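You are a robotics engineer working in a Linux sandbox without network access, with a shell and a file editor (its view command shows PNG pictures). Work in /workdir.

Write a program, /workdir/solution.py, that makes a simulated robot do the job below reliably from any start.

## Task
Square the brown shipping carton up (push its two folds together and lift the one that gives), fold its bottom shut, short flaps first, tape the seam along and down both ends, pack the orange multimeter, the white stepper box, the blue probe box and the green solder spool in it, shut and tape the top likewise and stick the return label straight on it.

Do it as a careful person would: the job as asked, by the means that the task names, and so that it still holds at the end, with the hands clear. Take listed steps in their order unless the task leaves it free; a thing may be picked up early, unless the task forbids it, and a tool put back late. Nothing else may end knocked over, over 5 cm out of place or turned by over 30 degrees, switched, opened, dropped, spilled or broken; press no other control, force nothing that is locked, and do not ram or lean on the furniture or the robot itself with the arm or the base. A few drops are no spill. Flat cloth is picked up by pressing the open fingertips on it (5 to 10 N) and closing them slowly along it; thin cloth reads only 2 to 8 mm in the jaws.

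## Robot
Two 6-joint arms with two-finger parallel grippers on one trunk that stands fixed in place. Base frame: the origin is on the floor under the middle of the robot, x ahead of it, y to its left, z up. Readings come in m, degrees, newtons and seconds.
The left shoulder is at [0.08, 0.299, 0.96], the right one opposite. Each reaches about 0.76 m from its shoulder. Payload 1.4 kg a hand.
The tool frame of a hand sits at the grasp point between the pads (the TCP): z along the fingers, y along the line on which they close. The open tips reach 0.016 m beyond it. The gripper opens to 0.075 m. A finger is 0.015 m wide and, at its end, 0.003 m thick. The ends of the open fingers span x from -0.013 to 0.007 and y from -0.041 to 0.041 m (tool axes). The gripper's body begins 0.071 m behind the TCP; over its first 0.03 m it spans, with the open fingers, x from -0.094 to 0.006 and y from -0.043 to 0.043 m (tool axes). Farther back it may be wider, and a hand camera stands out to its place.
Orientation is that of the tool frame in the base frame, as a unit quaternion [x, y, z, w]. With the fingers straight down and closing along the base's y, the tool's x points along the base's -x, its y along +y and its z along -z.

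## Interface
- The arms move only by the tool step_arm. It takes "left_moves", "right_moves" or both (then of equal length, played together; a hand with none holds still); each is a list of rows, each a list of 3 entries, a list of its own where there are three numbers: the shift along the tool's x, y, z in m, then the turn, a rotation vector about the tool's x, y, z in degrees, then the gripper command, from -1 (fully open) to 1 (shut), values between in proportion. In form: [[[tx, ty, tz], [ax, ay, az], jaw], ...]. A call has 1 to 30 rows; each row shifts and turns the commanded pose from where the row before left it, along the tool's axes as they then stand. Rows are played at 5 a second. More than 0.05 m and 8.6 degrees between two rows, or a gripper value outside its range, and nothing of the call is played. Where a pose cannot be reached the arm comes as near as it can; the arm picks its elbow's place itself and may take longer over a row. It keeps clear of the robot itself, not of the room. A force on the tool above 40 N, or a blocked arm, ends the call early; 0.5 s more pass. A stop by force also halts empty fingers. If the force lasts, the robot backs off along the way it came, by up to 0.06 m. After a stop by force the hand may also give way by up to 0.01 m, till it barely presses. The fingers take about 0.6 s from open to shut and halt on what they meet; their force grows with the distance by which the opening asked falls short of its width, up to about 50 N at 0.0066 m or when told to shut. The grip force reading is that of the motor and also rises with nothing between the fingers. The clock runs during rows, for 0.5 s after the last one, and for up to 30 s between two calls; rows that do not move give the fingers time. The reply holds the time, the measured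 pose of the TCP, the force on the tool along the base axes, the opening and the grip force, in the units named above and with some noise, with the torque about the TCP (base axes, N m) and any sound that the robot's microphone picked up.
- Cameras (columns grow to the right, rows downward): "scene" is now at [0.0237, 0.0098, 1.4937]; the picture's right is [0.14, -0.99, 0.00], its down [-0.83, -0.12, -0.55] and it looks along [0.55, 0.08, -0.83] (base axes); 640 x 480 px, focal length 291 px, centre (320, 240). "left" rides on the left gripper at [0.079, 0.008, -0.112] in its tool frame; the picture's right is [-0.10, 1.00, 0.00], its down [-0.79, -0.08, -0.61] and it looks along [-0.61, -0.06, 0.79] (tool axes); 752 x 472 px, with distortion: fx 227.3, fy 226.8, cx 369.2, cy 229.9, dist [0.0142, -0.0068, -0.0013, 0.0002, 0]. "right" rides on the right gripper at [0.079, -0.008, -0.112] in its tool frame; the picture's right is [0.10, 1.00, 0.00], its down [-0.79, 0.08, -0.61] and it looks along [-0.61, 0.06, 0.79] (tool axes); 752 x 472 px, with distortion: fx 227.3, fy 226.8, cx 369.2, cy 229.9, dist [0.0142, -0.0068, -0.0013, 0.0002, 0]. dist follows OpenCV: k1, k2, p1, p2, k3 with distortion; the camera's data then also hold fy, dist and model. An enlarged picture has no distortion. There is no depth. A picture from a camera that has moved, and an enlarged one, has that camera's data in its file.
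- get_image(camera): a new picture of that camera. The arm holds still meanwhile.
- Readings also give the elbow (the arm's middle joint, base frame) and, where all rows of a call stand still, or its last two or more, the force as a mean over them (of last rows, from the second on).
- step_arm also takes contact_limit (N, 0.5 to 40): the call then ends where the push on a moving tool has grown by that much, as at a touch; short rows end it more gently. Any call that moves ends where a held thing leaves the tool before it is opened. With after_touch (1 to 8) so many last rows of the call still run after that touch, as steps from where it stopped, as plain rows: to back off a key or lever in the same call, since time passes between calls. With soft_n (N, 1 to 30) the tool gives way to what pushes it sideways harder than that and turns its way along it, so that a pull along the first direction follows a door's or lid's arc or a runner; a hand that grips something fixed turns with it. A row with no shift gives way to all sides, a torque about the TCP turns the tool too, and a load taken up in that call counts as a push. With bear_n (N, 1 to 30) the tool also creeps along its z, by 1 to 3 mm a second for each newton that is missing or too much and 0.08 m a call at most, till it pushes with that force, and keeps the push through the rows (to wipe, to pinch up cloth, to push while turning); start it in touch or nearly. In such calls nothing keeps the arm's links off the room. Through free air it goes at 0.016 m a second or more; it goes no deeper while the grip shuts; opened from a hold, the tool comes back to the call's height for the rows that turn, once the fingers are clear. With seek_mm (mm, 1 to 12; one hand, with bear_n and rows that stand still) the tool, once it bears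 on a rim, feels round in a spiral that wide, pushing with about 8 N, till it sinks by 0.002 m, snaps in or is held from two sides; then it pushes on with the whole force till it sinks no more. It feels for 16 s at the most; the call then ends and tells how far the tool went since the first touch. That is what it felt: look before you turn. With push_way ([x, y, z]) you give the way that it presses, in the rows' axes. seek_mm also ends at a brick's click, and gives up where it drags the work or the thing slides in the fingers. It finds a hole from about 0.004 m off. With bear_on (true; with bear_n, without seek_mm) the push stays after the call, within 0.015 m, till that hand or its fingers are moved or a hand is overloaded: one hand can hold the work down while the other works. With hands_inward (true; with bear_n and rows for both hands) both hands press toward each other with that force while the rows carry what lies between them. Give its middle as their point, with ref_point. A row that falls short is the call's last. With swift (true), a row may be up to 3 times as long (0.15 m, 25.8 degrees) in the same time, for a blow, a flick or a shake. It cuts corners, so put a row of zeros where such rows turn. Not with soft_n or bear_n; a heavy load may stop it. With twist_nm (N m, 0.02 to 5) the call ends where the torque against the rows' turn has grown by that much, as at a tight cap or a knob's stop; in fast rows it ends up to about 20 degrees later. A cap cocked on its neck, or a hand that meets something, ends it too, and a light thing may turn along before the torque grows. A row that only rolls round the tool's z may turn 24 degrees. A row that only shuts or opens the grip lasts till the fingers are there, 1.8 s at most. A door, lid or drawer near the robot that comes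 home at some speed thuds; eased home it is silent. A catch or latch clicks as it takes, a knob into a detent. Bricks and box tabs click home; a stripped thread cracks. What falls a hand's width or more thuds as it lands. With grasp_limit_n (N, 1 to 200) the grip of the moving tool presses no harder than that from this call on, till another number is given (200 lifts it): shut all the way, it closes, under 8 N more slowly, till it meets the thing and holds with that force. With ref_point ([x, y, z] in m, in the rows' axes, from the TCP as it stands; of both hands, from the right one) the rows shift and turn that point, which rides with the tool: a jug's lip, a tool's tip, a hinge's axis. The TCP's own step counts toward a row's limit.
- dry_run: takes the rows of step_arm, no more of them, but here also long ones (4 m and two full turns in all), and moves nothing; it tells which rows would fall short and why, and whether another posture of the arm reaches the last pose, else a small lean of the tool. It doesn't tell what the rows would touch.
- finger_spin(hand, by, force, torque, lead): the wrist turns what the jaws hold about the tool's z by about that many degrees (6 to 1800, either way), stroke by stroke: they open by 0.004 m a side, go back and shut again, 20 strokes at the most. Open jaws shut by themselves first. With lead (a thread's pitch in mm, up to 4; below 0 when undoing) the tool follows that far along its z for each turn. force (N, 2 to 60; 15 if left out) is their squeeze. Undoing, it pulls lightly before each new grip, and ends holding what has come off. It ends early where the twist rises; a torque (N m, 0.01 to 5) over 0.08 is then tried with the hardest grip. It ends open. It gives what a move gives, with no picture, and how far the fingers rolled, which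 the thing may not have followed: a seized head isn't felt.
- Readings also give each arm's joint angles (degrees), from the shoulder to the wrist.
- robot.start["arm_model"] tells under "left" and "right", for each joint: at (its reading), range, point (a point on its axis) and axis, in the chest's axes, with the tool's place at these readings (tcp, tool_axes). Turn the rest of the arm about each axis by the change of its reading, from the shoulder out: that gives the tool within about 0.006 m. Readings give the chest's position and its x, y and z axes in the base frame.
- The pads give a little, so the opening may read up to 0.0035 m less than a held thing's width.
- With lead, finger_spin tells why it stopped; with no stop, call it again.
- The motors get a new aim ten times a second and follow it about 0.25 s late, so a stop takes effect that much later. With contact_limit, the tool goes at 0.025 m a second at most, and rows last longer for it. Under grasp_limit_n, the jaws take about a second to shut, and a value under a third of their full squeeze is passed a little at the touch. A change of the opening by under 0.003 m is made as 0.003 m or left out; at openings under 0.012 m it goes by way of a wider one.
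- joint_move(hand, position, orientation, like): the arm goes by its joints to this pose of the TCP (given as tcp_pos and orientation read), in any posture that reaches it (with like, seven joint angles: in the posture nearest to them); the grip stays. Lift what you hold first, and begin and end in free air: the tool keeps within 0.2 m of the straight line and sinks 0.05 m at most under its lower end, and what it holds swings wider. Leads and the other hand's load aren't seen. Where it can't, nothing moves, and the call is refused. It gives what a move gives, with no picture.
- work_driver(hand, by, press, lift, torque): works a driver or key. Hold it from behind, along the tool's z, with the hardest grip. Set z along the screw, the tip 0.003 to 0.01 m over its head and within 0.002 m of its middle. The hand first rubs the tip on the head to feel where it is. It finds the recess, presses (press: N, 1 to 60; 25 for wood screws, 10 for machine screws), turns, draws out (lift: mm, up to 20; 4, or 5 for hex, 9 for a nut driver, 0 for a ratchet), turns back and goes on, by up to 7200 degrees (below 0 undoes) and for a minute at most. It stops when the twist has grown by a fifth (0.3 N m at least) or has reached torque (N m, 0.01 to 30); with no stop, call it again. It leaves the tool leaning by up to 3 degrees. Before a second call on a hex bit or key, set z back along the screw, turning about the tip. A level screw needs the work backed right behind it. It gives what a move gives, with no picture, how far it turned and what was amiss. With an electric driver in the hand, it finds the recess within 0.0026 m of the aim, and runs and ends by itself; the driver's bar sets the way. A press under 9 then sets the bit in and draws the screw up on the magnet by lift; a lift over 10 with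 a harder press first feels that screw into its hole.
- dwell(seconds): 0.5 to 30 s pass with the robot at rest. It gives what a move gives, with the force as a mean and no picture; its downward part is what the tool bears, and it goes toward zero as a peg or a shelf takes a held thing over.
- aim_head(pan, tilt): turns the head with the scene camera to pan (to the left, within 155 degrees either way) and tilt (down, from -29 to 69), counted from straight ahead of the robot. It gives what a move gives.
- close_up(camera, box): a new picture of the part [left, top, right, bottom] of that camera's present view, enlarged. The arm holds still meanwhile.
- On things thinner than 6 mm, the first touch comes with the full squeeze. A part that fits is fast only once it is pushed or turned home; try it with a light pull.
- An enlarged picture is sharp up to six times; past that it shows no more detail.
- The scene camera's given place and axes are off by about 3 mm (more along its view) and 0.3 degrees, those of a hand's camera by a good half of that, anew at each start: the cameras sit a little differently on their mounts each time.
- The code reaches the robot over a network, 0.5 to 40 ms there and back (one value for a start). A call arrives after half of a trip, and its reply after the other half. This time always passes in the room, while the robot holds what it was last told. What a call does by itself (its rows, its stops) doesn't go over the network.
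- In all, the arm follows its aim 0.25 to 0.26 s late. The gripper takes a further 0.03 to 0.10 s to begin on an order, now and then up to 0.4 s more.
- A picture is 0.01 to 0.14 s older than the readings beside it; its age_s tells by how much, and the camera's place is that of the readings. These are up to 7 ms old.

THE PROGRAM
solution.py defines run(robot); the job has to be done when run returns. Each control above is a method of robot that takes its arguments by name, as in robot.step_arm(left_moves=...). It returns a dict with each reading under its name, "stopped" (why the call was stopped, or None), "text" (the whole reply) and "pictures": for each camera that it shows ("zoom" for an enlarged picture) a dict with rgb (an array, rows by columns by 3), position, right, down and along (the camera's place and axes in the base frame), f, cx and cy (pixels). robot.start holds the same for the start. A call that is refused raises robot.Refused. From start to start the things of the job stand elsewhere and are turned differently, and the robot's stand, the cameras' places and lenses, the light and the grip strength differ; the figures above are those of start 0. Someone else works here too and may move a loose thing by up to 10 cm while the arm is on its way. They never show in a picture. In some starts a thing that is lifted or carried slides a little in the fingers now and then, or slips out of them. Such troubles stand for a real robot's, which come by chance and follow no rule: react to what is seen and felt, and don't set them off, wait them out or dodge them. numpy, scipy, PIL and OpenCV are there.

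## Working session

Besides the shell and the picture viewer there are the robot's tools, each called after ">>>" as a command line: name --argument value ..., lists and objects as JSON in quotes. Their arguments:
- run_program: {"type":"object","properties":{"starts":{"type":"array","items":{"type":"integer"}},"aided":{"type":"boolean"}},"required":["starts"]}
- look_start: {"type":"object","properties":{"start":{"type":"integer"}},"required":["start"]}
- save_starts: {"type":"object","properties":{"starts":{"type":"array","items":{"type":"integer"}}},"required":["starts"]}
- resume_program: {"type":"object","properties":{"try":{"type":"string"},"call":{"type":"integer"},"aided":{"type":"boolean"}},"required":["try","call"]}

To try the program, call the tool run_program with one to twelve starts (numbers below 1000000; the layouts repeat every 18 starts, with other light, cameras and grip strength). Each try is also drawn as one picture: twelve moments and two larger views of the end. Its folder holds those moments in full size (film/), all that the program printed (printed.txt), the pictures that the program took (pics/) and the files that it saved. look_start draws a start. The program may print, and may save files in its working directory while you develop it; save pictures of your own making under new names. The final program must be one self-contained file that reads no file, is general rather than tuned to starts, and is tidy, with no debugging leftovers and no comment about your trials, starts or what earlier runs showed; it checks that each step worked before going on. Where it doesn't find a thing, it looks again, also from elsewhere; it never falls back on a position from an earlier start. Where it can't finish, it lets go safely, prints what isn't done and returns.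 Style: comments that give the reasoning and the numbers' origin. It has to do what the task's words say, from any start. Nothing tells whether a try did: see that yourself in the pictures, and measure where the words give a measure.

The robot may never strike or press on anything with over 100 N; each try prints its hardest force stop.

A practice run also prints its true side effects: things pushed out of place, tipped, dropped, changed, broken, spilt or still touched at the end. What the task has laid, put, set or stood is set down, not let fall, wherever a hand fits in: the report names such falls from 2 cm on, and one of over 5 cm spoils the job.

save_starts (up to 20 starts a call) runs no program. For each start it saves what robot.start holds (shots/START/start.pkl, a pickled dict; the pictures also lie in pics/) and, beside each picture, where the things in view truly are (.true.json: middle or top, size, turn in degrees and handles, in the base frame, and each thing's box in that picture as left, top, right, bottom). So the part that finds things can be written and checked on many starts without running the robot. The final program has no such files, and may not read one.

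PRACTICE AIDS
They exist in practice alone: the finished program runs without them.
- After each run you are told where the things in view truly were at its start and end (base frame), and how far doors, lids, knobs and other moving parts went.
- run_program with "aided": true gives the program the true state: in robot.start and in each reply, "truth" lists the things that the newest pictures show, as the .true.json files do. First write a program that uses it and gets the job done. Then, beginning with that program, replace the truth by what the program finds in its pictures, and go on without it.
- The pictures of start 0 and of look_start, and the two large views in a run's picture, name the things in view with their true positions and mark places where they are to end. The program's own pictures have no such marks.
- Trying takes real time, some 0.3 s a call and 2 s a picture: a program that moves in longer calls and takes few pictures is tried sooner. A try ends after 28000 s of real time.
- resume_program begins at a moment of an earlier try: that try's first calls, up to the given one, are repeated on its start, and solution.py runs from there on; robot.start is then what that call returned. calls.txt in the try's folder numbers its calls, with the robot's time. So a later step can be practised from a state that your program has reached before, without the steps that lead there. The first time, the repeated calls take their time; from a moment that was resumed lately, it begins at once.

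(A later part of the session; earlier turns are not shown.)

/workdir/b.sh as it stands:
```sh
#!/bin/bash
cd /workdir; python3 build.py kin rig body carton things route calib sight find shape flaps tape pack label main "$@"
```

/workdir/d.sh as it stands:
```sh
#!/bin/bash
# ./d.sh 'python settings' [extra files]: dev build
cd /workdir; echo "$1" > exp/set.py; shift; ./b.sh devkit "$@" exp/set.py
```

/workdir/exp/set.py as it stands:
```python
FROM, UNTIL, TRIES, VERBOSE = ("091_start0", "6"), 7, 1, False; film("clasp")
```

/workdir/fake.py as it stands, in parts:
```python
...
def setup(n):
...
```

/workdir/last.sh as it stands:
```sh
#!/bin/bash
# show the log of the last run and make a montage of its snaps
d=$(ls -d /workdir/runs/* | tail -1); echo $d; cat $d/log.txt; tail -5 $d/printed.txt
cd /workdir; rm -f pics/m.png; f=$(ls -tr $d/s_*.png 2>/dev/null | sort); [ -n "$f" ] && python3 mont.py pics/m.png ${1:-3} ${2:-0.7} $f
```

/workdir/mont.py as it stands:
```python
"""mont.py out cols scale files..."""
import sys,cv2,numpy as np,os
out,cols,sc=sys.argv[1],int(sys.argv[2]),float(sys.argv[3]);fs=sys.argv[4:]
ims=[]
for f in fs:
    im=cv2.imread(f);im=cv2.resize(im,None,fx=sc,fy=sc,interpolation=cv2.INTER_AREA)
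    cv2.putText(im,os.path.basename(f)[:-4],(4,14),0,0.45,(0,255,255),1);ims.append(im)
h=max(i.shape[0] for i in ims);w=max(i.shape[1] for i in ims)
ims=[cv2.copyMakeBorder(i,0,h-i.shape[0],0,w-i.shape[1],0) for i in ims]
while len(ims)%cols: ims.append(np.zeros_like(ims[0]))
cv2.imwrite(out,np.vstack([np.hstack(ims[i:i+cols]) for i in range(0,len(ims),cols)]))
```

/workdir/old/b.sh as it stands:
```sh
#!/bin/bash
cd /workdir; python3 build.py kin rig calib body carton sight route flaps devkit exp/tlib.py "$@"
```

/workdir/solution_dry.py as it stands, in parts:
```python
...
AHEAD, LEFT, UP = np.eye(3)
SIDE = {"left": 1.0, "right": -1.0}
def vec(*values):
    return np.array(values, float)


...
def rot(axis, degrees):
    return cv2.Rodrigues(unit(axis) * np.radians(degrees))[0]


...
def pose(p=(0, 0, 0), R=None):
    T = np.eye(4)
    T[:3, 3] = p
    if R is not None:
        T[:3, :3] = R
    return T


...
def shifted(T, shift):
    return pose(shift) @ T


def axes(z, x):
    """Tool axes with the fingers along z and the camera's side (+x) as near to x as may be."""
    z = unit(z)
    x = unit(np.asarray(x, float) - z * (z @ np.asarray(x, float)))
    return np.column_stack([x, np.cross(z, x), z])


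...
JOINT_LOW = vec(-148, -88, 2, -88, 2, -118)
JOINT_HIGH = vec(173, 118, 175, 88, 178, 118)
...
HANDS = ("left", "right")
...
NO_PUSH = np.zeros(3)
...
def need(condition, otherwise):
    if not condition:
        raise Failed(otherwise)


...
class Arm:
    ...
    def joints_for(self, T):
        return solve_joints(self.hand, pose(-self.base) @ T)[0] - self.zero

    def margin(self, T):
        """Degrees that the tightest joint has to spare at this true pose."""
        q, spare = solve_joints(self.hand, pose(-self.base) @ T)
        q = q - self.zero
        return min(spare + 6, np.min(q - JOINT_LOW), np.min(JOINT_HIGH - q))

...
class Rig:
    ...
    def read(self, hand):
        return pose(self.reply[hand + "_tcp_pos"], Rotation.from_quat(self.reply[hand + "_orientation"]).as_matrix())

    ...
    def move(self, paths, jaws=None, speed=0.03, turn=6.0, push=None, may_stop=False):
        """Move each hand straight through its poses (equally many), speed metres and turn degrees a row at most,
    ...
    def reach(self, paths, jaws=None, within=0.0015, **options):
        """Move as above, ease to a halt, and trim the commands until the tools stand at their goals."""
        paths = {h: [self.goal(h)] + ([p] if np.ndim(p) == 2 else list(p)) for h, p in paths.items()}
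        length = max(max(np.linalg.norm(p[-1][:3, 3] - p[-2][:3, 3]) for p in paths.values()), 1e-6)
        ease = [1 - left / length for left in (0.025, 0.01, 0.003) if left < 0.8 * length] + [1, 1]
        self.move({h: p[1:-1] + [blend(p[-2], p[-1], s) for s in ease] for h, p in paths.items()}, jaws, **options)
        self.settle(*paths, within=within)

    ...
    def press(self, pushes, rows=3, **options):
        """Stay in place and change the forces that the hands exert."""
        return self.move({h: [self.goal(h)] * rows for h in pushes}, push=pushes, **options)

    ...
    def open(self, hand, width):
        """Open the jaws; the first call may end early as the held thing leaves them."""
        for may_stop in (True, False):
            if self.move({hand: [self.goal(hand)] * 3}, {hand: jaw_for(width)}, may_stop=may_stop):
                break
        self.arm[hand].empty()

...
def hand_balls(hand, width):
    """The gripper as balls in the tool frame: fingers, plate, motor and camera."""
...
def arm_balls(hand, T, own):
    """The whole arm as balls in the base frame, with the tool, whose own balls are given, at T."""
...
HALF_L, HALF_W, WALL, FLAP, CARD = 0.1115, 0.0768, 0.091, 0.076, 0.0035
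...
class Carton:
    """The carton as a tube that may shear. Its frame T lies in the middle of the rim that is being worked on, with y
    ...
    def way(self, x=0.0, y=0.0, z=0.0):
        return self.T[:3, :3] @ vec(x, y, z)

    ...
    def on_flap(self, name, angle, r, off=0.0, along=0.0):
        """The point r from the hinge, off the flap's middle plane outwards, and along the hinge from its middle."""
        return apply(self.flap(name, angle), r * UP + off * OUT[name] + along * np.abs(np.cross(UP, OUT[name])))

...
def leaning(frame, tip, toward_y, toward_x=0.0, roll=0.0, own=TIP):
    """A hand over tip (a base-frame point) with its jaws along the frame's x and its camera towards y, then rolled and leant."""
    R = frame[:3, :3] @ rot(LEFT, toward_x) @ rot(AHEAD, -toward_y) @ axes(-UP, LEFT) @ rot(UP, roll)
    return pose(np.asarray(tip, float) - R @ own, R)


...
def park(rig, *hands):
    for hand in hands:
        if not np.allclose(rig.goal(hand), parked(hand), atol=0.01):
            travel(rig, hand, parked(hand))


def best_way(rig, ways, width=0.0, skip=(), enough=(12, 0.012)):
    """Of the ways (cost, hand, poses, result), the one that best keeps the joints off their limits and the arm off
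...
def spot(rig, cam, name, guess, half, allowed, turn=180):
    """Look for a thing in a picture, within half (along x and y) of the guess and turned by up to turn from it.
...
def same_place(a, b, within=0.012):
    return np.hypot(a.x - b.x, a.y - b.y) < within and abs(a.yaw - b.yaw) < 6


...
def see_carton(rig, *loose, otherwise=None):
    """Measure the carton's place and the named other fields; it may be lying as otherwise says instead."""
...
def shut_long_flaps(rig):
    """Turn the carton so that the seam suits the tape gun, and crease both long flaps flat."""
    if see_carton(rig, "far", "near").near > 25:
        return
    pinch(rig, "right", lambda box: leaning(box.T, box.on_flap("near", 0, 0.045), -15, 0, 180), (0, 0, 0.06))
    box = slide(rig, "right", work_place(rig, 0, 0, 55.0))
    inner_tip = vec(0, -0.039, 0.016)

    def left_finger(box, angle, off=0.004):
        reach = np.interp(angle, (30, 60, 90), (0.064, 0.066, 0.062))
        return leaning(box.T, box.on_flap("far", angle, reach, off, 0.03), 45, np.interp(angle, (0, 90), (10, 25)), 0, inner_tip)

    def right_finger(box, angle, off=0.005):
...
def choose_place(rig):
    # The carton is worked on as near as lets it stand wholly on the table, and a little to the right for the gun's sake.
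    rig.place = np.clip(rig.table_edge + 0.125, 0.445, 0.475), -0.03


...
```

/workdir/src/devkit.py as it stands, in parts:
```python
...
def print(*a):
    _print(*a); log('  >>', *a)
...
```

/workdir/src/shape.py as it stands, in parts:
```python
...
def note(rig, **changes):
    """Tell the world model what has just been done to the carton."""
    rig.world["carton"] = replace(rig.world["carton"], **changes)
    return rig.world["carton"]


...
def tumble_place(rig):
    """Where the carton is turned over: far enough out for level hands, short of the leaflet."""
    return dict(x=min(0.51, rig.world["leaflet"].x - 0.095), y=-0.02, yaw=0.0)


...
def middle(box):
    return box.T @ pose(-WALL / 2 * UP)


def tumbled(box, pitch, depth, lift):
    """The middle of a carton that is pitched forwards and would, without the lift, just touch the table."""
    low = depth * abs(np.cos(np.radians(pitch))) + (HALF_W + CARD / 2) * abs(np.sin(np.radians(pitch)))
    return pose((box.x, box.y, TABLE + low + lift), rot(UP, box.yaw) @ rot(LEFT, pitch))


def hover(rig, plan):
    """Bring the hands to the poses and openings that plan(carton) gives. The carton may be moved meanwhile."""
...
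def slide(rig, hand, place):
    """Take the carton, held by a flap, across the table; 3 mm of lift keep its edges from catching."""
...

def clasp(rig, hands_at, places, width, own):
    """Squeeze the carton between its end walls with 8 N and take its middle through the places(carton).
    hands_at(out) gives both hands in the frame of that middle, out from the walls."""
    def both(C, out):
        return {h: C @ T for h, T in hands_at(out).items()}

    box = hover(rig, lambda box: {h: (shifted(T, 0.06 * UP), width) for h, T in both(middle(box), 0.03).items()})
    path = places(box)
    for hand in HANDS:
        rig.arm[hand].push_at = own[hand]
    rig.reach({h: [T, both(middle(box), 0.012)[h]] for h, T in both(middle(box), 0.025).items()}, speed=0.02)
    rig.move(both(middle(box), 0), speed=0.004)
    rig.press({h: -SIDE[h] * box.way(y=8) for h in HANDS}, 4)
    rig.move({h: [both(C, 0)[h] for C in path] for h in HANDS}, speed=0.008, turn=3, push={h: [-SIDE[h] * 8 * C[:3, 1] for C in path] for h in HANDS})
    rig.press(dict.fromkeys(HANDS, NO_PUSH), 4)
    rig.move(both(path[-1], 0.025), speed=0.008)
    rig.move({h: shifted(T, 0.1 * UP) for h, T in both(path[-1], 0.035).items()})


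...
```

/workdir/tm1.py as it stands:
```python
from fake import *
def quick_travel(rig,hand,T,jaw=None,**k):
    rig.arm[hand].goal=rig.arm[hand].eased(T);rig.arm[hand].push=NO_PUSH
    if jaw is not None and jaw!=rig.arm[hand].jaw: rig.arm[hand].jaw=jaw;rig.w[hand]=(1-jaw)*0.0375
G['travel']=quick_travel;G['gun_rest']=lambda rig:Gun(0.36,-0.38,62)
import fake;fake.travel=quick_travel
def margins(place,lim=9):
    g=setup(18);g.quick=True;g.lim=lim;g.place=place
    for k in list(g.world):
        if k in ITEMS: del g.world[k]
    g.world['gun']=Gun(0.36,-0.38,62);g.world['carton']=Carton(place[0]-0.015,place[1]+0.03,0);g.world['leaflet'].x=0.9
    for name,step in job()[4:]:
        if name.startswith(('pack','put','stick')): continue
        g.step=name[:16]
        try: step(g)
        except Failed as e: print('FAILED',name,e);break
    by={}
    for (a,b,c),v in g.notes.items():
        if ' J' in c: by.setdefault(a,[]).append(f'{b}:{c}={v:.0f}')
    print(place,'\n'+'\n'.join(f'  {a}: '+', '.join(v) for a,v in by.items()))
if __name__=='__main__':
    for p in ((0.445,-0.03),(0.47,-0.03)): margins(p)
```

View /workdir/pics/m.png

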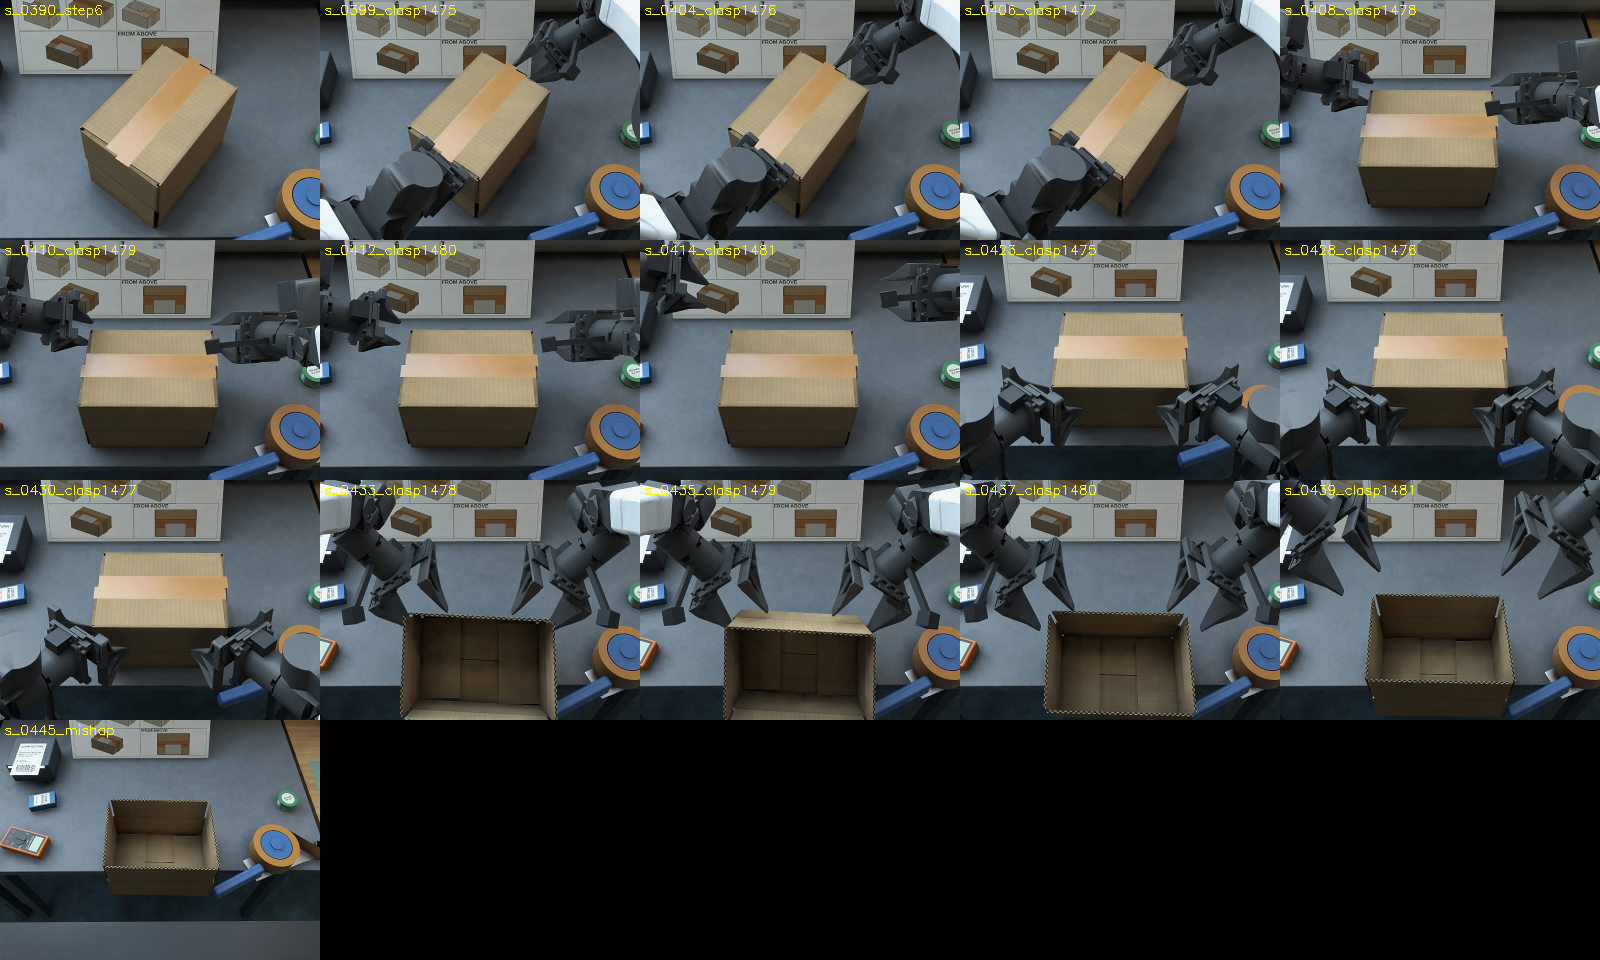

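```bash
cd /workdir && python3 - <<'E'
p='src/shape.py';s=open(p).read()
a=s.index('def clasp(')
s=s[:a]+'''def clasp(rig, spot, pitches, places):
    """Squeeze the carton with 8 N at a spot (x, z from its middle) of both end walls, and take its middle through the
    places(carton). Each open hand, pitched by the first of the pitches that suits it, straddles an edge, so that it
    bears with its outer pad, which grips where the backs of the fingers would slide."""
    pads = {hand: vec(-0.0015, SIDE[hand] * MAX_OPENING / 2, 0.016) for hand in HANDS}

    def own(hand, pitch, out):
        R = rot(LEFT, pitch) @ rot(UP, -SIDE[hand] * 38) @ axes(AHEAD, -UP)
        return pose(vec(spot[0], 0, spot[1]) + rot(LEFT, pitch) @ vec(-0.4 * out, SIDE[hand] * (HALF_L + CARD / 2 + out), 0) - R @ pads[hand], R)

    def both(C, out):
        return {hand: C @ own(hand, pitch[hand], out) for hand in HANDS}

    pitch = {hand: best_way(rig, [(cost, hand, [C @ own(hand, angle, 0) for C in places(rig.world["carton"])], angle) for cost, angle in enumerate(pitches)],
                            MAX_OPENING, skip=("carton",)) for hand in HANDS}
    need(all(pitch.values()), "the hands cannot clasp the carton")
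    box = hover(rig, lambda box: {h: (shifted(T, 0.06 * UP), MAX_OPENING) for h, T in both(middle(box), 0.03).items()})
    path = places(box)
    for hand in HANDS:
        rig.arm[hand].push_at = pads[hand]
    rig.reach({h: [T, both(middle(box), 0.012)[h]] for h, T in both(middle(box), 0.025).items()}, speed=0.02)
    rig.move(both(middle(box), 0), speed=0.004)
    rig.press({h: -SIDE[h] * box.way(y=8) for h in HANDS}, 4)
    rig.move({h: [both(C, 0)[h] for C in path] for h in HANDS}, speed=0.008, turn=3, push={h: [-SIDE[h] * 8 * C[:3, 1] for C in path] for h in HANDS})
    rig.press(dict.fromkeys(HANDS, NO_PUSH), 4)
    rig.move(both(path[-1], 0.025), speed=0.008)
    rig.move({h: shifted(T, 0.08 * UP) for h, T in both(path[-1], 0.035).items()})


def swivel(rig, place):
    """Turn the shut carton on the table, and then shift it."""
    def places(box):
        turned = [replace(box, yaw=yaw) for yaw in np.linspace(box.yaw, place["yaw"], 6)]
        return [shifted(middle(b), 0.004 * UP) for b in turned + [replace(box, **place)]] + [middle(replace(box, **place))]

    clasp(rig, (0, 0.022), (70, 80, 60, 90, 52), places)
    note(rig, **place)
    park(rig, *HANDS)
    return see_carton(rig)


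def tip_over(rig):
    """Lay the carton, taped end up, on its far side. Held near its near side, it swings up to 30 degrees ahead of the
    hands, so these turn by only 65 degrees and then let it down flat."""
    def tipped(box):
        return Carton(box.x - 0.04, box.y, box.yaw, -box.skew, lying=True, under=90)

    def places(box):
        steps = [(pitch, 0.02) for pitch in (0, 10, 20, 30, 45, 55, 65)] + [(65, 0), (65, -0.038)]
        return [tumbled(replace(box, x=box.x - 0.02 * pitch / 65), pitch, WALL / 2 + FLAP, lift) for pitch, lift in steps]

    box = rig.world["carton"]
    if box.lying or (box := see_carton(rig, otherwise=tipped(box))).lying:
        return
    if not same_place(box, replace(box, **tumble_place(rig)), 0.03):
        need(abs(swivel(rig, tumble_place(rig)).yaw) < 12, "the carton has not turned")
    clasp(rig, (0.03 - HALF_W, -0.005), (15, 20, 25), places)
    box = rig.world["carton"]
    rig.world["carton"] = tipped(box)
    park(rig, *HANDS)
    need(see_carton(rig, otherwise=box).lying, "the carton has not tipped over")
'''
s=s.replace('x=min(0.51, rig.world["leaflet"].x - 0.095)','x=min(0.5, rig.world["leaflet"].x - 0.1)')
open(p,'w').write(s)
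E
python3 - <<'E'
import sys;sys.path.insert(0,'/workdir/src')
from kin import *
for s in (1,-1):
    R=rot(LEFT,15)@rot(UP,-s*38)@axes(AHEAD,-UP);print(np.sign(R[1,1])*s)
E
OUT=solution_dry.py ./b.sh && python3 tm1.py; ./d.sh 'FROM, UNTIL, TRIES, VERBOSE = ("093_start0", "7"), 12, 1, True
def after(rig,i):
    if i==7: log(list(rig.reply), rig.reply["text"][-300:])'
```

```text
1.0
-1.0
FAILED tip the carton over the hands cannot clasp the carton
(0.445, -0.03) 
  fold the bottom': shut_short_flaps1597:r J6!=9, shut_short_flaps1601:r J6!=8
  crease the botto: shut_long_flaps1618/slide1276:r J4!=-2, shut_long_flaps1631/push_flap1543:r J4!=1
FAILED tip the carton over the hands cannot clasp the carton
(0.47, -0.03) 
  crease the botto: shut_long_flaps1618/slide1276:r J4!=-6, shut_long_flaps1631/push_flap1543:r J4!=0
```

```bash
cd /workdir && cat > tm4.py <<'E'
from fake import *
g=setup(18)
def own(hand,pitch,spot,beta=38):
    R=rot(LEFT,pitch)@rot(UP,-SIDE[hand]*beta)@axes(AHEAD,-UP)
    return pose(vec(spot[0],SIDE[hand]*(HALF_L+CARD/2),spot[1])-R@vec(-0.0015,SIDE[hand]*0.0375,0.016),R)
for x in (0.445,0.475):
  for h in HANDS:
    for beta in (38,28):
      for p in (40,50,60,70,80,90):
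        o=[]
        for b in (Carton(x,-0.03,55),Carton(x,-0.03,28),Carton(x,-0.03,0),Carton(0.5,-0.02,0)):
            T=middle(b)@own(h,p,(0,0.022),beta);q=g.arm[h].joints_for(T);j=1+np.argmin(np.minimum(q-JOINT_LOW,JOINT_HIGH-q));o.append(f'{g.arm[h].margin(T):.0f}(J{j})')
        if h=='right' or (beta==38 and p in(50,70)): print(x,h,beta,p,o)
E
python3 tm4.py
```

```text
0.445 left 38 50 ['34(J6)', '40(J3)', '50(J3)', '62(J3)']
0.445 left 38 70 ['30(J6)', '51(J3)', '59(J5)', '57(J5)']
0.445 right 38 40 ['9(J4)', '36(J5)', '36(J3)', '49(J3)']
0.445 right 38 50 ['-15(J4)', '39(J5)', '46(J3)', '59(J5)']
0.445 right 38 60 ['-42(J4)', '39(J4)', '57(J5)', '57(J5)']
0.445 right 38 70 ['-70(J4)', '21(J4)', '55(J5)', '55(J5)']
0.445 right 38 80 ['-98(J4)', '-3(J4)', '45(J4)', '38(J4)']
0.445 right 38 90 ['-125(J4)', '-40(J4)', '31(J4)', '19(J4)']
0.445 right 28 40 ['34(J5)', '48(J5)', '37(J3)', '50(J3)']
0.445 right 28 50 ['23(J4)', '51(J5)', '48(J3)', '62(J3)']
0.445 right 28 60 ['-0(J4)', '47(J4)', '60(J3)', '67(J4)']
0.445 right 28 70 ['-40(J4)', '29(J4)', '57(J4)', '51(J4)']
0.445 right 28 80 ['-72(J4)', '9(J4)', '42(J4)', '34(J4)']
0.445 right 28 90 ['-103(J4)', '-31(J4)', '27(J4)', '13(J4)']
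0.475 left 38 50 ['39(J6)', '45(J3)', '57(J3)', '62(J3)']
0.475 left 38 70 ['34(J6)', '57(J3)', '58(J5)', '57(J5)']
0.475 right 38 40 ['-19(J4)', '36(J5)', '43(J3)', '49(J3)']
0.475 right 38 50 ['-44(J4)', '39(J5)', '53(J3)', '59(J5)']
0.475 right 38 60 ['-71(J4)', '33(J4)', '56(J5)', '57(J5)']
0.475 right 38 70 ['-99(J4)', '11(J4)', '54(J5)', '55(J5)']
0.475 right 38 80 ['-126(J4)', '-33(J4)', '41(J4)', '38(J4)']
0.475 right 38 90 ['-153(J4)', '-69(J4)', '25(J4)', '19(J4)']
0.475 right 28 40 ['31(J4)', '47(J5)', '44(J3)', '50(J3)']
0.475 right 28 50 ['8(J4)', '50(J5)', '55(J3)', '62(J3)']
0.475 right 28 60 ['-36(J4)', '42(J4)', '67(J3)', '67(J4)']
0.475 right 28 70 ['-68(J4)', '22(J4)', '54(J4)', '51(J4)']
0.475 right 28 80 ['-100(J4)', '-20(J4)', '38(J4)', '34(J4)']
0.475 right 28 90 ['-130(J4)', '-59(J4)', '21(J4)', '13(J4)']
```

```bash
cd /workdir && sed -i 's/own(h,p,(0,0.022),beta)/own(h,p,(-0.052,0.022),beta)/; s/for beta in (38,28)/for beta in (38,)/; s/for p in (40,50,60,70,80,90)/for p in (20,30,40,50,70)/' tm4.py && python3 tm4.py
```

```text
0.445 left 38 50 ['24(J6)', '37(J3)', '39(J3)', '50(J3)']
0.445 left 38 70 ['22(J6)', '45(J3)', '59(J3)', '58(J5)']
0.445 right 38 20 ['14(J4)', '26(J5)', '8(J3)', '21(J3)']
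0.445 right 38 30 ['14(J4)', '30(J5)', '16(J3)', '28(J3)']
0.445 right 38 40 ['8(J4)', '34(J5)', '25(J3)', '37(J3)']
0.445 right 38 50 ['-1(J4)', '38(J5)', '35(J3)', '47(J3)']
0.445 right 38 70 ['-36(J4)', '27(J4)', '55(J5)', '55(J5)']
0.475 left 38 50 ['29(J6)', '41(J3)', '45(J3)', '50(J3)']
0.475 left 38 70 ['26(J6)', '51(J3)', '60(J5)', '58(J5)']
0.475 right 38 20 ['7(J4)', '26(J5)', '14(J3)', '21(J3)']
0.475 right 38 30 ['6(J4)', '30(J5)', '22(J3)', '28(J3)']
0.475 right 38 40 ['-2(J4)', '34(J5)', '31(J3)', '37(J3)']
0.475 right 38 50 ['-17(J4)', '38(J5)', '41(J3)', '47(J3)']
0.475 right 38 70 ['-65(J4)', '22(J4)', '55(J5)', '55(J5)']
```

```bash
cd /workdir && python3 - <<'E'
p='src/shape.py';s=open(p).read()
s=s.replace('clasp(rig, (0, 0.022), (70, 80, 60, 90, 52), places)','clasp(rig, (0.024 - HALF_W, 0.022), (60, 40, 30, 22), places)').replace('[shifted(middle(b), 0.004 * UP) for b in turned + [replace(box, **place)]] + [middle(replace(box, **place))]','[middle(b) for b in turned + [replace(box, **place)]]').replace('-SIDE[hand] * 38','-SIDE[hand] * 36')
open(p,'w').write(s)
E
OUT=solution_dry.py ./b.sh && cat > tm5.py <<'E'
from fake import *
g=setup(18)
def mg(h,T):
    q=g.arm[h].joints_for(T);j=1+np.argmin(np.minimum(q-JOINT_LOW,JOINT_HIGH-q));return f'{g.arm[h].margin(T):.0f}(J{j})'
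def gap(Tl,wl,Tr,wr):
    a=arm_balls('left',Tl,hand_balls('left',wl));b=arm_balls('right',Tr,hand_balls('right',wr));return 1000*(cdist(a[:,:3],b[:,:3])-a[:,3:]-b[:,3]).min()
inner_tip=vec(0,-0.039,0.016)
def left_finger(box, angle, off=0.004):
    reach = np.interp(angle, (30, 60, 90), (0.064, 0.066, 0.062))
    return leaning(box.T, box.on_flap("far", angle, reach, off, 0.03), 45, np.interp(angle, (0, 90), (10, 25)), 0, inner_tip)
for lean,along in product((-15,-5,5,12),(0,-0.03)):
    o=[]
    for x in (0.445,0.48):
      for under in (0,90):
        b0=Carton(x-0.015,-0.04,10,under=under);b1=Carton(x,-0.03,55,under=under)
        P=lambda box:leaning(box.T,box.on_flap("near",0,0.045,0,along),lean,0,180)
        o.append((mg('right',P(b0)),mg('right',P(b1)),round(min(gap(left_finger(b1,a),0.075,P(b1),0.04) for a in (30,60,90)))))
    print(lean,along,o)
E
python3 tm5.py
```

```text
-15 0 [('17(J4)', '-1(J4)', 68), ('34(J4)', '3(J6)', 68), ('13(J4)', '-8(J4)', 68), ('30(J4)', '0(J6)', 68)]
-15 -0.03 [('17(J4)', '-4(J4)', 71), ('34(J4)', '-1(J6)', 71), ('14(J4)', '-13(J4)', 71), ('30(J4)', '-3(J6)', 71)]
-5 0 [('10(J4)', '6(J4)', 55), ('27(J4)', '8(J6)', 55), ('6(J4)', '2(J4)', 57), ('23(J4)', '5(J6)', 57)]
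-5 -0.03 [('12(J4)', '4(J6)', 67), ('28(J4)', '4(J6)', 67), ('8(J4)', '-1(J4)', 67), ('25(J4)', '2(J6)', 67)]
5 0 [('3(J4)', '13(J6)', 51), ('19(J4)', '13(J6)', 51), ('-2(J4)', '9(J6)', 52), ('15(J4)', '9(J6)', 52)]
5 -0.03 [('6(J4)', '8(J6)', 53), ('22(J4)', '8(J6)', 53), ('2(J4)', '5(J6)', 55), ('18(J4)', '5(J6)', 55)]
12 0 [('-3(J4)', '15(J6)', 53), ('13(J4)', '15(J6)', 53), ('-9(J4)', '12(J6)', 54), ('9(J4)', '12(J6)', 54)]
12 -0.03 [('1(J4)', '11(J6)', 47), ('17(J4)', '11(J6)', 47), ('-3(J4)', '8(J6)', 48), ('14(J4)', '8(J6)', 48)]
```

```bash
cd /workdir && sed -i 's/box.on_flap("near", 0, 0.045), -15, 0, 180)/box.on_flap("near", 0, 0.035), -4, 0, 180)/' src/flaps.py && sed -i 's/0.445, 0.475)/0.445, 0.47)/' src/main.py && OUT=solution_dry.py ./b.sh && python3 tm1.py;  ./d.sh 'FROM, UNTIL, TRIES, VERBOSE = ("093_start0", "7"), 12, 1, True
def after(rig,i):
    if i==7: log(list(rig.reply), rig.reply["text"][-300:])'
```

```text
(0.445, -0.03) 
  fold the bottom': shut_short_flaps1597:r J6!=9, shut_short_flaps1601:r J6!=8
  crease the botto: shut_long_flaps1618/slide1276:r J6!=8, shut_long_flaps1631/push_flap1543:r J6!=8
  fold the top's s: shut_top_short_flaps2114/shut_short_flaps1597:r J6!=9, shut_top_short_flaps2114/shut_short_flaps1601:r J6!=8, shut_top_short_flaps2114/shut_short_flaps1605:l J4!=-4, shut_top_short_flaps2114/shut_short_flaps1606:l J4!=7
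  crease the top's: shut_long_flaps1618/slide1276:r J6!=8, shut_long_flaps1631/push_flap1543:r J6!=8
(0.47, -0.03) 
  crease the botto: shut_long_flaps1618/slide1276:r J4!=6, shut_long_flaps1618/slide1276:r J6!=6, shut_long_flaps1631/push_flap1543:r J6!=6
  fold the top's s: shut_top_short_flaps2114/shut_short_flaps1605:l J4!=1
  crease the top's: shut_long_flaps1618/slide1276:r J6!=6, shut_long_flaps1631/push_flap1543:r J6!=6
```

>>> resume_program --try "093_start0" --call 390 --aided true

```text
start 0: the program ran to its end; ended at 1042 s after 173 calls; force stops 0; side effects: none; picture: runs/094_start0/film.png
truly, at the start (base frame, m): brown shipping carton middle [0.487, 0.125, 0.742], turned -90.0 degrees; orange multimeter middle [0.372, 0.333, 0.755], turned 164.0 degrees; brown shipping carton inside top [0.447, 0.125, 0.818], turned -90.0 degrees; white stepper box middle [0.362, 0.445, 0.759], turned -40.0 degrees; blue probe box middle [0.495, 0.316, 0.752], turned -167.0 degrees; green solder spool middle [0.492, -0.36, 0.754], turned -75.0 degrees; return label middle [0.597, 0.36, 0.815], turned -90.0 degrees; brown shipping carton back bottom flap middle [0.403, -0.025, 0.751], turned to 0.0 degrees (shut 90.0, open 0.0); brown shipping carton left bottom flap middle [0.407, 0.16, 0.748], turned to 0.0 degrees (shut 90.0, open 0.0); brown shipping carton front bottom flap middle [0.403, 0.125, 0.742], turned to 0.0 degrees (shut 90.0, open 0.0); brown shipping carton back wall middle [0.487, -0.025, 0.751], turned to 178.0 degrees (shut 90.0, open 0.0); brown shipping carton left wall middle [0.487, 0.16, 0.748], turned to 2.0 degrees (shut 90.0, open 0.0); brown shipping carton left top flap middle [0.567, 0.16, 0.748],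 turned to 0.0 degrees (shut 90.0, open 0.0); brown shipping carton back top flap middle [0.571, -0.025, 0.751], turned to 0.0 degrees (shut 90.0, open 0.0); white sleeve middle [0.399, 0.586, 0.762], turned 90.0 degrees; label feeder middle [0.623, 0.36, 0.777], turned -90.0 degrees
truly, at the end (base frame, m): brown shipping carton middle [0.5, -0.062, 0.787], turned -128.0 degrees; orange multimeter middle [0.479, 0.005, 0.763], turned 141.0 degrees; brown shipping carton inside top [0.439, -0.014, 0.748], turned -128.0 degrees; white stepper box middle [0.5, 0.311, 0.783], turned -77.0 degrees; blue probe box middle [0.494, 0.317, 0.752], turned -167.0 degrees; green solder spool middle [0.492, -0.36, 0.754], turned -75.0 degrees; return label middle [0.597, 0.36, 0.815], turned -90.0 degrees; label feeder middle [0.623, 0.36, 0.777], turned -90.0 degrees; brown shipping carton left wall middle [0.506, 0.071, 0.787], turned to 87.5 degrees (shut 90.0, open 0.0); brown shipping carton left top flap middle [0.507, 0.071, 0.867], turned to 0.0 degrees (shut 90.0, open 0.0); brown shipping carton left bottom flap middle [0.484, 0.04, 0.745], turned to 89.7 degrees (shut 90.0, open 0.0); brown shipping carton back wall middle [0.375, 0.028, 0.787], turned to 92.5 degrees (shut 90.0, open 0.0); white sleeve middle [0.399, 0.586, 0.762], turned 90.0 degrees; drive wheel middle [0.59, 0.597, 0.779], turned -180.0 degrees; brown shipping carton back bottom flap middle [0.405, 0.004, 0.742], turned to 90.0 degrees (shut 90.0, open 0.0); brown shipping carton back top flap middle [0.375, 0.028, 0.871], turned to -1.0 degrees (shut 90.0, open 0.0)
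truly, parts that move: brown shipping carton back bottom flap turns from 90 (shut) to 0 (open) degrees: 0 at the start, 0 to 90.3 on the way, 90 at the end; brown shipping carton left bottom flap turns from 90 (shut) to 0 (open) degrees: 0 at the start, 0 to 90 on the way, 89.7 at the end; brown shipping carton front bottom flap turns from 90 (shut) to 0 (open) degrees: 0 at the start, 0 to 90.3 on the way, 90 at the end; brown shipping carton back wall turns from 90 (shut) to 0 (open) degrees: 178 at the start, 92.5 to 178 on the way, 92.5 at the end; brown shipping carton left wall turns from 90 (shut) to 0 (open) degrees: 2 at the start, 2 to 87.5 on the way, 87.5 at the end; brown shipping carton left top flap turns from 90 (shut) to 0 (open) degrees: 0 at the start, 0 to 0 on the way, 0 at the end; brown shipping carton back top flap turns from 90 (shut) to 0 (open) degrees: 0 at the start, -1 to 1.5 on the way, -1 at the end; brown shipping carton front top flap turns from 90 (shut) to 0 (open) degrees: 1.2 at the start, -8.3 to 1.8 on the way, 0.1 at the end
mishap: stopped in row 7 (left hand): the held thing left the tool; the commanded pose is now the measured one
```

```bash
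cd /workdir && ./last.sh 4 0.6 | cut -c1-400
```

```text
/workdir/runs/094_start0
== 7 tip the carton over [call 390 t 698]
    see 393 tip_over:1517/see_carton:2220 (0.453 -0.030 53.7) sk-2.5 f90 n90 -> (0.453 -0.030 53.5) sk-2.5 f90 n90 | [0.403, -0.092, 0.861] y-37 t90 
    see 410 swivel:1503/see_carton:2220 (0.500 -0.020 0.0) sk-2.5 f90 n90 -> (0.497 -0.018 0.4) sk-2.5 f90 n90 | [0.421, -0.018, 0.861] y-90 t90 
    see 428 tip_over:1525/see_carton:2220 (0.457 -0.018 0.4) sk2.5 lying f0 n0 -> (0.456 -0.017 -0.4) sk2.5 lying f0 n0 | [0.457, -0.017, 0.895] y-91 t180 
     (0.456 -0.017 -0.4) sk2.5 lying f0 n0 | [0.457, -0.017, 0.895] y-91 t180 
['stopped', 'text', 't', 'left_tcp_pos', 'left_orientation', 'left_wrist_force', 'left_ft_torque', 'left_width', 'left_finger_force', 'left_joint angles', 'left_elbow', 'right_tcp_pos', 'right_orientation', 'right_wrist_force', 'right_ft_torque', 'right_width', 'right_finger_force', 'right_joint angles', 'right_elbow', "right joints allow a turn about the tool's z of", 'chest position', 'chest axe
right_elbow: [0.0558, -0.295, 1.2229]
right joints allow a turn about the tool's z of: [180.0, -60.0]
chest position: [0.0001, -0.0001, 0.9599]
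chest axes: [[1.0, 0.0, 0.0], [0.0, 1.0, 0.0], [0.0, 0.0, 1.0]]
head pan, tilt: [-0.1, 52.0]
== 8 stand it on its bottom [call 429 t 800]
    see 432 stand_up:1448/see_carton:2220 (0.456 -0.017 -0.4) sk2.5 lying f0 n0 -> (0.456 -0.018 -0.6) sk2.6 lying f0 n0 | [0.457, -0.017, 0.895] y-91 t180 
    see 449 stand_up:1462/see_carton:2220 (0.430 0.000 0.0) sk2.6 f0 n0 -> (0.426 0.004 -0.2) sk2.8 f0 n0 | [0.503, 0.004, 0.787] y-90 t90 
     (0.426 0.004 -0.2) sk2.8 f0 n0 | [0.503, 0.004, 0.787] y-90 t90 
== 9 pack the multimeter [call 450 t 846]
    see 454 turn_open_carton:1911/see_carton:2220 (0.426 0.004 -0.2) sk2.8 f0 n0 -> (0.426 0.004 -0.3) sk2.8 f0 n0 | [0.503, 0.004, 0.787] y-90 t90 
    see 468 slide:1279/see_carton:2220 (0.440 -0.015 -37.0) sk2.8 f0 n0 -> (0.440 -0.016 -37.3) sk2.8 f0 n0 | [0.502, -0.062, 0.788] y-127 t90 BB=90 LB=90 LW=88 
    see 474 turn_open_carton:1917/see_carton:2220 (0.440 -0.016 -37.3) sk2.8 f0 n0 -> (0.440 -0.016 -37.2) sk2.8 f0 n0 | [0.502, -0.063, 0.787] y-127 t90 
     (0.440 -0.016 -37.2) sk2.8 f0 n0 | [0.502, -0.063, 0.787] y-127 t90 
== 10 pack the stepper box [call 512 t 956]
    see 516 turn_open_carton:1911/see_carton:2220 (0.440 -0.016 -37.2) sk2.8 f0 n0 -> (0.440 -0.016 -37.3) sk2.8 f0 n0 | [0.502, -0.063, 0.787] y-127 t90 
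     (0.440 -0.016 -37.3) sk2.8 f0 n0 | [0.5, -0.062, 0.787] y-128 t90 
== 11 pack the probe box [call 544 t 1011]
    see 548 turn_open_carton:1911/see_carton:2220 (0.440 -0.016 -37.3) sk2.8 f0 n0 -> (0.438 -0.015 -38.1) sk2.8 f0 n0 | [0.5, -0.062, 0.787] y-128 t90 
  STOPPED call 561 pack:1924/take_item:1856 stopped in row 7 (left hand): the held thing left the tool; the commanded pose is now the measured one
  >> mishap: stopped in row 7 (left hand): the held thing left the tool; the commanded pose is now the measured one
    at mishap [561] l: p[0.499 0.303 0.769] miss[0. 0. 0.] F[-0.  0.  3.] w0.0589 r: p[ 0.233 -0.554  1.064] miss[-7.4  5.9  4. ] F[ 0.  0. -0.] w0.0748
     [0.5, -0.062, 0.787] y-128 t90 BB=90 LB=90 LW=88 
mishap: stopped in row 7 (left hand): the held thing left the tool; the commanded pose is now the measured one
```

View /workdir/pics/m.png

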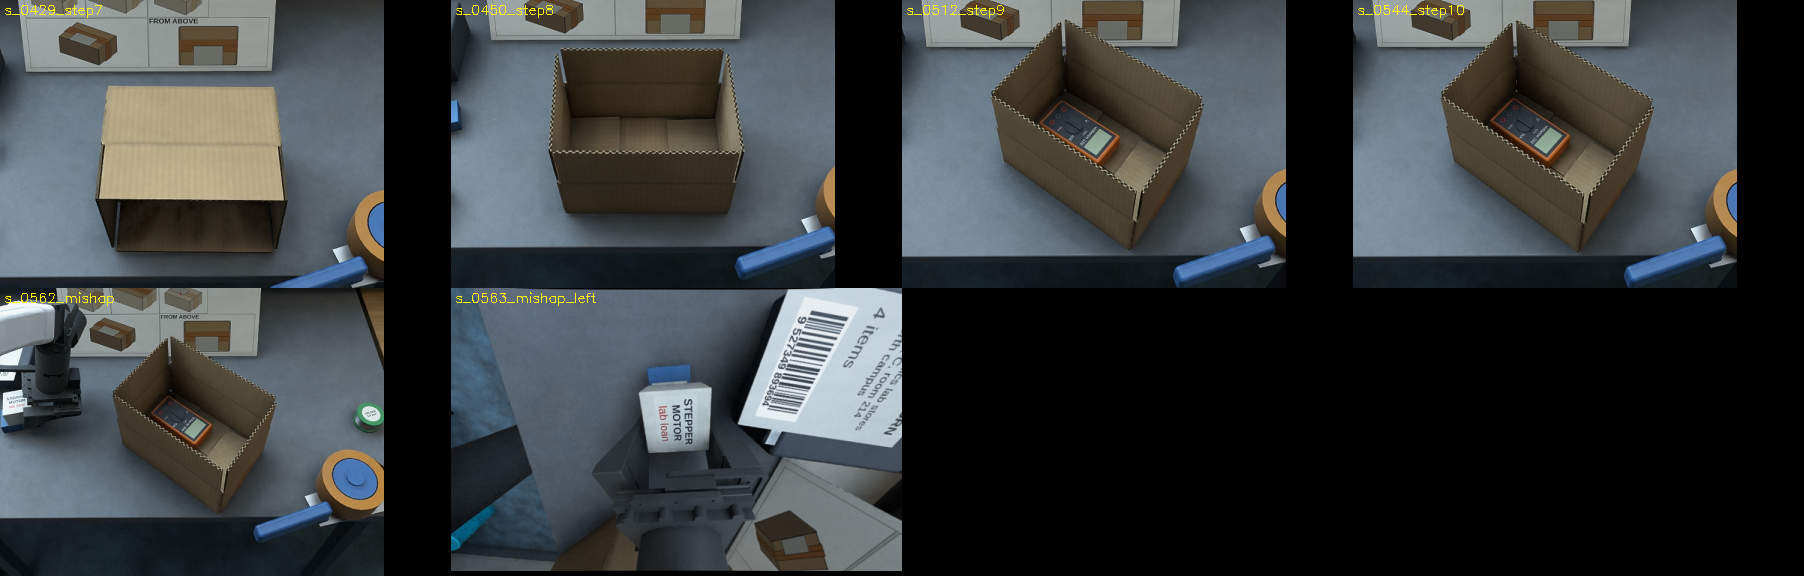

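```bash
cd /workdir && ./d.sh 'FROM, UNTIL, TRIES, VERBOSE = ("094_start0", "10"), 10, 1, False
plain=Rig.move
def wrapped(self,paths,*a,**k):
    ok=plain(self,paths,*a,**k);w=where()
    if w.split("/")[-1].startswith(("pack","open","shut")):
        n=self.robot.n
        if self.at("left")[2,3]<0.86: hsnap(self,"h","left")
        t=self.robot.truth["white stepper box"];C=self.world["carton"].T
        log(w,n,"w",self.width("left"),"ff",self.reply["left_finger_force"],"miss",(C[:3,:3].T@self.miss("left")*1000).round(),"F",(C[:3,:3].T@self.force("left")).round(),apply(inv(C),t["centre"]),t["yaw"],t["tilt"],t["n"])
    return ok
Rig.move=wrapped'
```

```text
(no output)
```

>>> resume_program --try "094_start0" --call 512 --aided true

```text
start 0: the program ran to its end; ended at 998 s after 37 calls; force stops 0; side effects: pc stepper is still touched; picture: runs/095_start0/film.png
truly, at the start (base frame, m): brown shipping carton middle [0.487, 0.125, 0.742], turned -90.0 degrees; orange multimeter middle [0.372, 0.333, 0.755], turned 164.0 degrees; brown shipping carton inside top [0.447, 0.125, 0.818], turned -90.0 degrees; white stepper box middle [0.362, 0.445, 0.759], turned -40.0 degrees; blue probe box middle [0.495, 0.316, 0.752], turned -167.0 degrees; green solder spool middle [0.492, -0.36, 0.754], turned -75.0 degrees; return label middle [0.597, 0.36, 0.815], turned -90.0 degrees; brown shipping carton back bottom flap middle [0.403, -0.025, 0.751], turned to 0.0 degrees (shut 90.0, open 0.0); brown shipping carton left bottom flap middle [0.407, 0.16, 0.748], turned to 0.0 degrees (shut 90.0, open 0.0); brown shipping carton front bottom flap middle [0.403, 0.125, 0.742], turned to 0.0 degrees (shut 90.0, open 0.0); brown shipping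 carton back wall middle [0.487, -0.025, 0.751], turned to 178.0 degrees (shut 90.0, open 0.0); brown shipping carton left wall middle [0.487, 0.16, 0.748], turned to 2.0 degrees (shut 90.0, open 0.0); brown shipping carton left top flap middle [0.567, 0.16, 0.748], turned to 0.0 degrees (shut 90.0, open 0.0); brown shipping carton back top flap middle [0.571, -0.025, 0.751], turned to 0.0 degrees (shut 90.0, open 0.0); white sleeve middle [0.399, 0.586, 0.762], turned 90.0 degrees; label feeder middle [0.623, 0.36, 0.777], turned -90.0 degrees
truly, at the end (base frame, m): brown shipping carton middle [0.501, -0.062, 0.787], turned -128.0 degrees; orange multimeter middle [0.48, 0.006, 0.762], turned 142.0 degrees; white stepper box middle [0.453, 0.039, 0.79], turned -126.0 degrees; blue probe box middle [0.495, 0.316, 0.752], turned -167.0 degrees; green solder spool middle [0.492, -0.36, 0.754], turned -75.0 degrees; return label middle [0.597, 0.36, 0.815], turned -90.0 degrees; brown shipping carton left bottom flap middle [0.485, 0.039, 0.745], turned to 89.7 degrees (shut 90.0, open 0.0); brown shipping carton back wall middle [0.376, 0.027, 0.787], turned to 92.5 degrees (shut 90.0, open 0.0); brown shipping carton back bottom flap middle [0.406, 0.003, 0.742], turned to 90.0 degrees (shut 90.0, open 0.0); brown shipping carton left wall middle [0.507, 0.071, 0.787], turned to 87.5 degrees (shut 90.0, open 0.0); brown shipping carton front bottom flap middle [0.471, -0.039, 0.742], turned to 90.0 degrees (shut 90.0, open 0.0); brown shipping carton back top flap middle [0.376, 0.027, 0.871], turned to -0.3 degrees (shut 90.0, open 0.0); brown shipping carton left top flap middle [0.507, 0.071, 0.867], turned to 0.0 degrees (shut 90.0, open 0.0); brown shipping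 carton right bottom flap middle [0.392, -0.075, 0.745], turned to 89.7 degrees (shut 90.0, open 0.0); brown shipping carton front top flap middle [0.501, -0.063, 0.871], turned to -0.2 degrees (shut 90.0, open 0.0); brown shipping carton right wall middle [0.37, -0.106, 0.787], turned to 87.5 degrees (shut 90.0, open 0.0)
truly, parts that move: brown shipping carton back bottom flap turns from 90 (shut) to 0 (open) degrees: 0 at the start, 0 to 90.3 on the way, 90 at the end; brown shipping carton left bottom flap turns from 90 (shut) to 0 (open) degrees: 0 at the start, 0 to 90 on the way, 89.7 at the end; brown shipping carton front bottom flap turns from 90 (shut) to 0 (open) degrees: 0 at the start, 0 to 90.3 on the way, 90 at the end; brown shipping carton back wall turns from 90 (shut) to 0 (open) degrees: 178 at the start, 92.5 to 178 on the way, 92.5 at the end; brown shipping carton left wall turns from 90 (shut) to 0 (open) degrees: 2 at the start, 2 to 87.5 on the way, 87.5 at the end; brown shipping carton left top flap turns from 90 (shut) to 0 (open) degrees: 0 at the start, 0 to 0 on the way, 0 at the end; brown shipping carton back top flap turns from 90 (shut) to 0 (open) degrees: 0 at the start, -0.4 to 1.3 on the way, -0.3 at the end; brown shipping carton right bottom flap turns from 90 (shut) to 0 (open) degrees: 90 at the start, 89.7 to 90 on the way, 89.7 at the end
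mishap: stopped in row 3 (left hand): the held thing left the tool; the commanded pose is now the measured one
```

```bash
cd /workdir && ./last.sh 4 0.55 | cut -c1-400
```

```text
/workdir/runs/095_start0
== 10 pack the stepper box [call 512 t 956]
take_item:1857/shut:386 526 w 0.0516 ff 49.8 miss [7. 6. 3.] F [ 1. -0. -0.] [-0.342  0.326 -0.074] -38.0 0 527
pack:1932 531 w 0.0516 ff 50.0 miss [ -3.   1. -10.] F [-12.   2.  -3.] [0.019 0.048 0.073] -127.0 21 531
pack:1932 532 w 0.0516 ff 49.3 miss [-1. -1. -6.] F [-4.  2. -5.] [0.021 0.046 0.075] -126.0 22 532
pack:1932 533 w 0.0516 ff 49.9 miss [ 1. -1. -4.] F [10. -2. -1.] [0.023 0.047 0.078] -126.0 23 533
pack:1932 534 w 0.0516 ff 50.1 miss [-1.  0. -3.] F [12. -2. -1.] [0.021 0.048 0.078] -126.0 23 534
pack:1933 535 w 0.0516 ff 49.5 miss [ 3.  2. -1.] F [-13.   2.  -3.] [-0.01   0.049 -0.013] -127.0 1 536
pack:1934 537 w 0.0516 ff 49.8 miss [ 5.  1. 17.] F [ 3. -2.  9.] [-0.017  0.049 -0.038] -127.0 2 538
pack:1934 539 w 0.0516 ff 49.7 miss [ 5. -1. 15.] F [ 2. -3. 13.] [-0.015  0.049 -0.038] -127.0 5 540
pack:1934 541 w 0.0516 ff 49.8 miss [ 5.  0. 14.] F [ 1. -5. 16.] [-0.015  0.05  -0.038] -127.0 5 542
pack:1934 543 w 0.0516 ff 49.6 miss [ 6.  1. 13.] F [ 1. -7. 19.] [-0.014  0.05  -0.038] -127.0 4 544
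pack:1936/open:392 545 w 0.0601 ff 3.0 miss [ 1.  3. -9.] F [-0. -4. 12.] [-0.019  0.054 -0.043] -125.0 15 546
  STOPPED call 547 pack:1937 stopped in row 3 (left hand): the held thing left the tool; the commanded pose is now the measured one
  >> mishap: stopped in row 3 (left hand): the held thing left the tool; the commanded pose is now the measured one
    at mishap [547] l: p[0.445 0.029 0.795] miss[0. 0. 0.] F[ 0. -0.  0.] w0.0597 r: p[ 0.234 -0.554  1.063] miss[-6.5  5.8  3.5] F[ 0. -0. -1.] w0.0748
     [0.501, -0.062, 0.787] y-128 t90 BB=90 LB=90 fB=90 LW=88 RB=90 
mishap: stopped in row 3 (left hand): the held thing left the tool; the commanded pose is now the measured one
```

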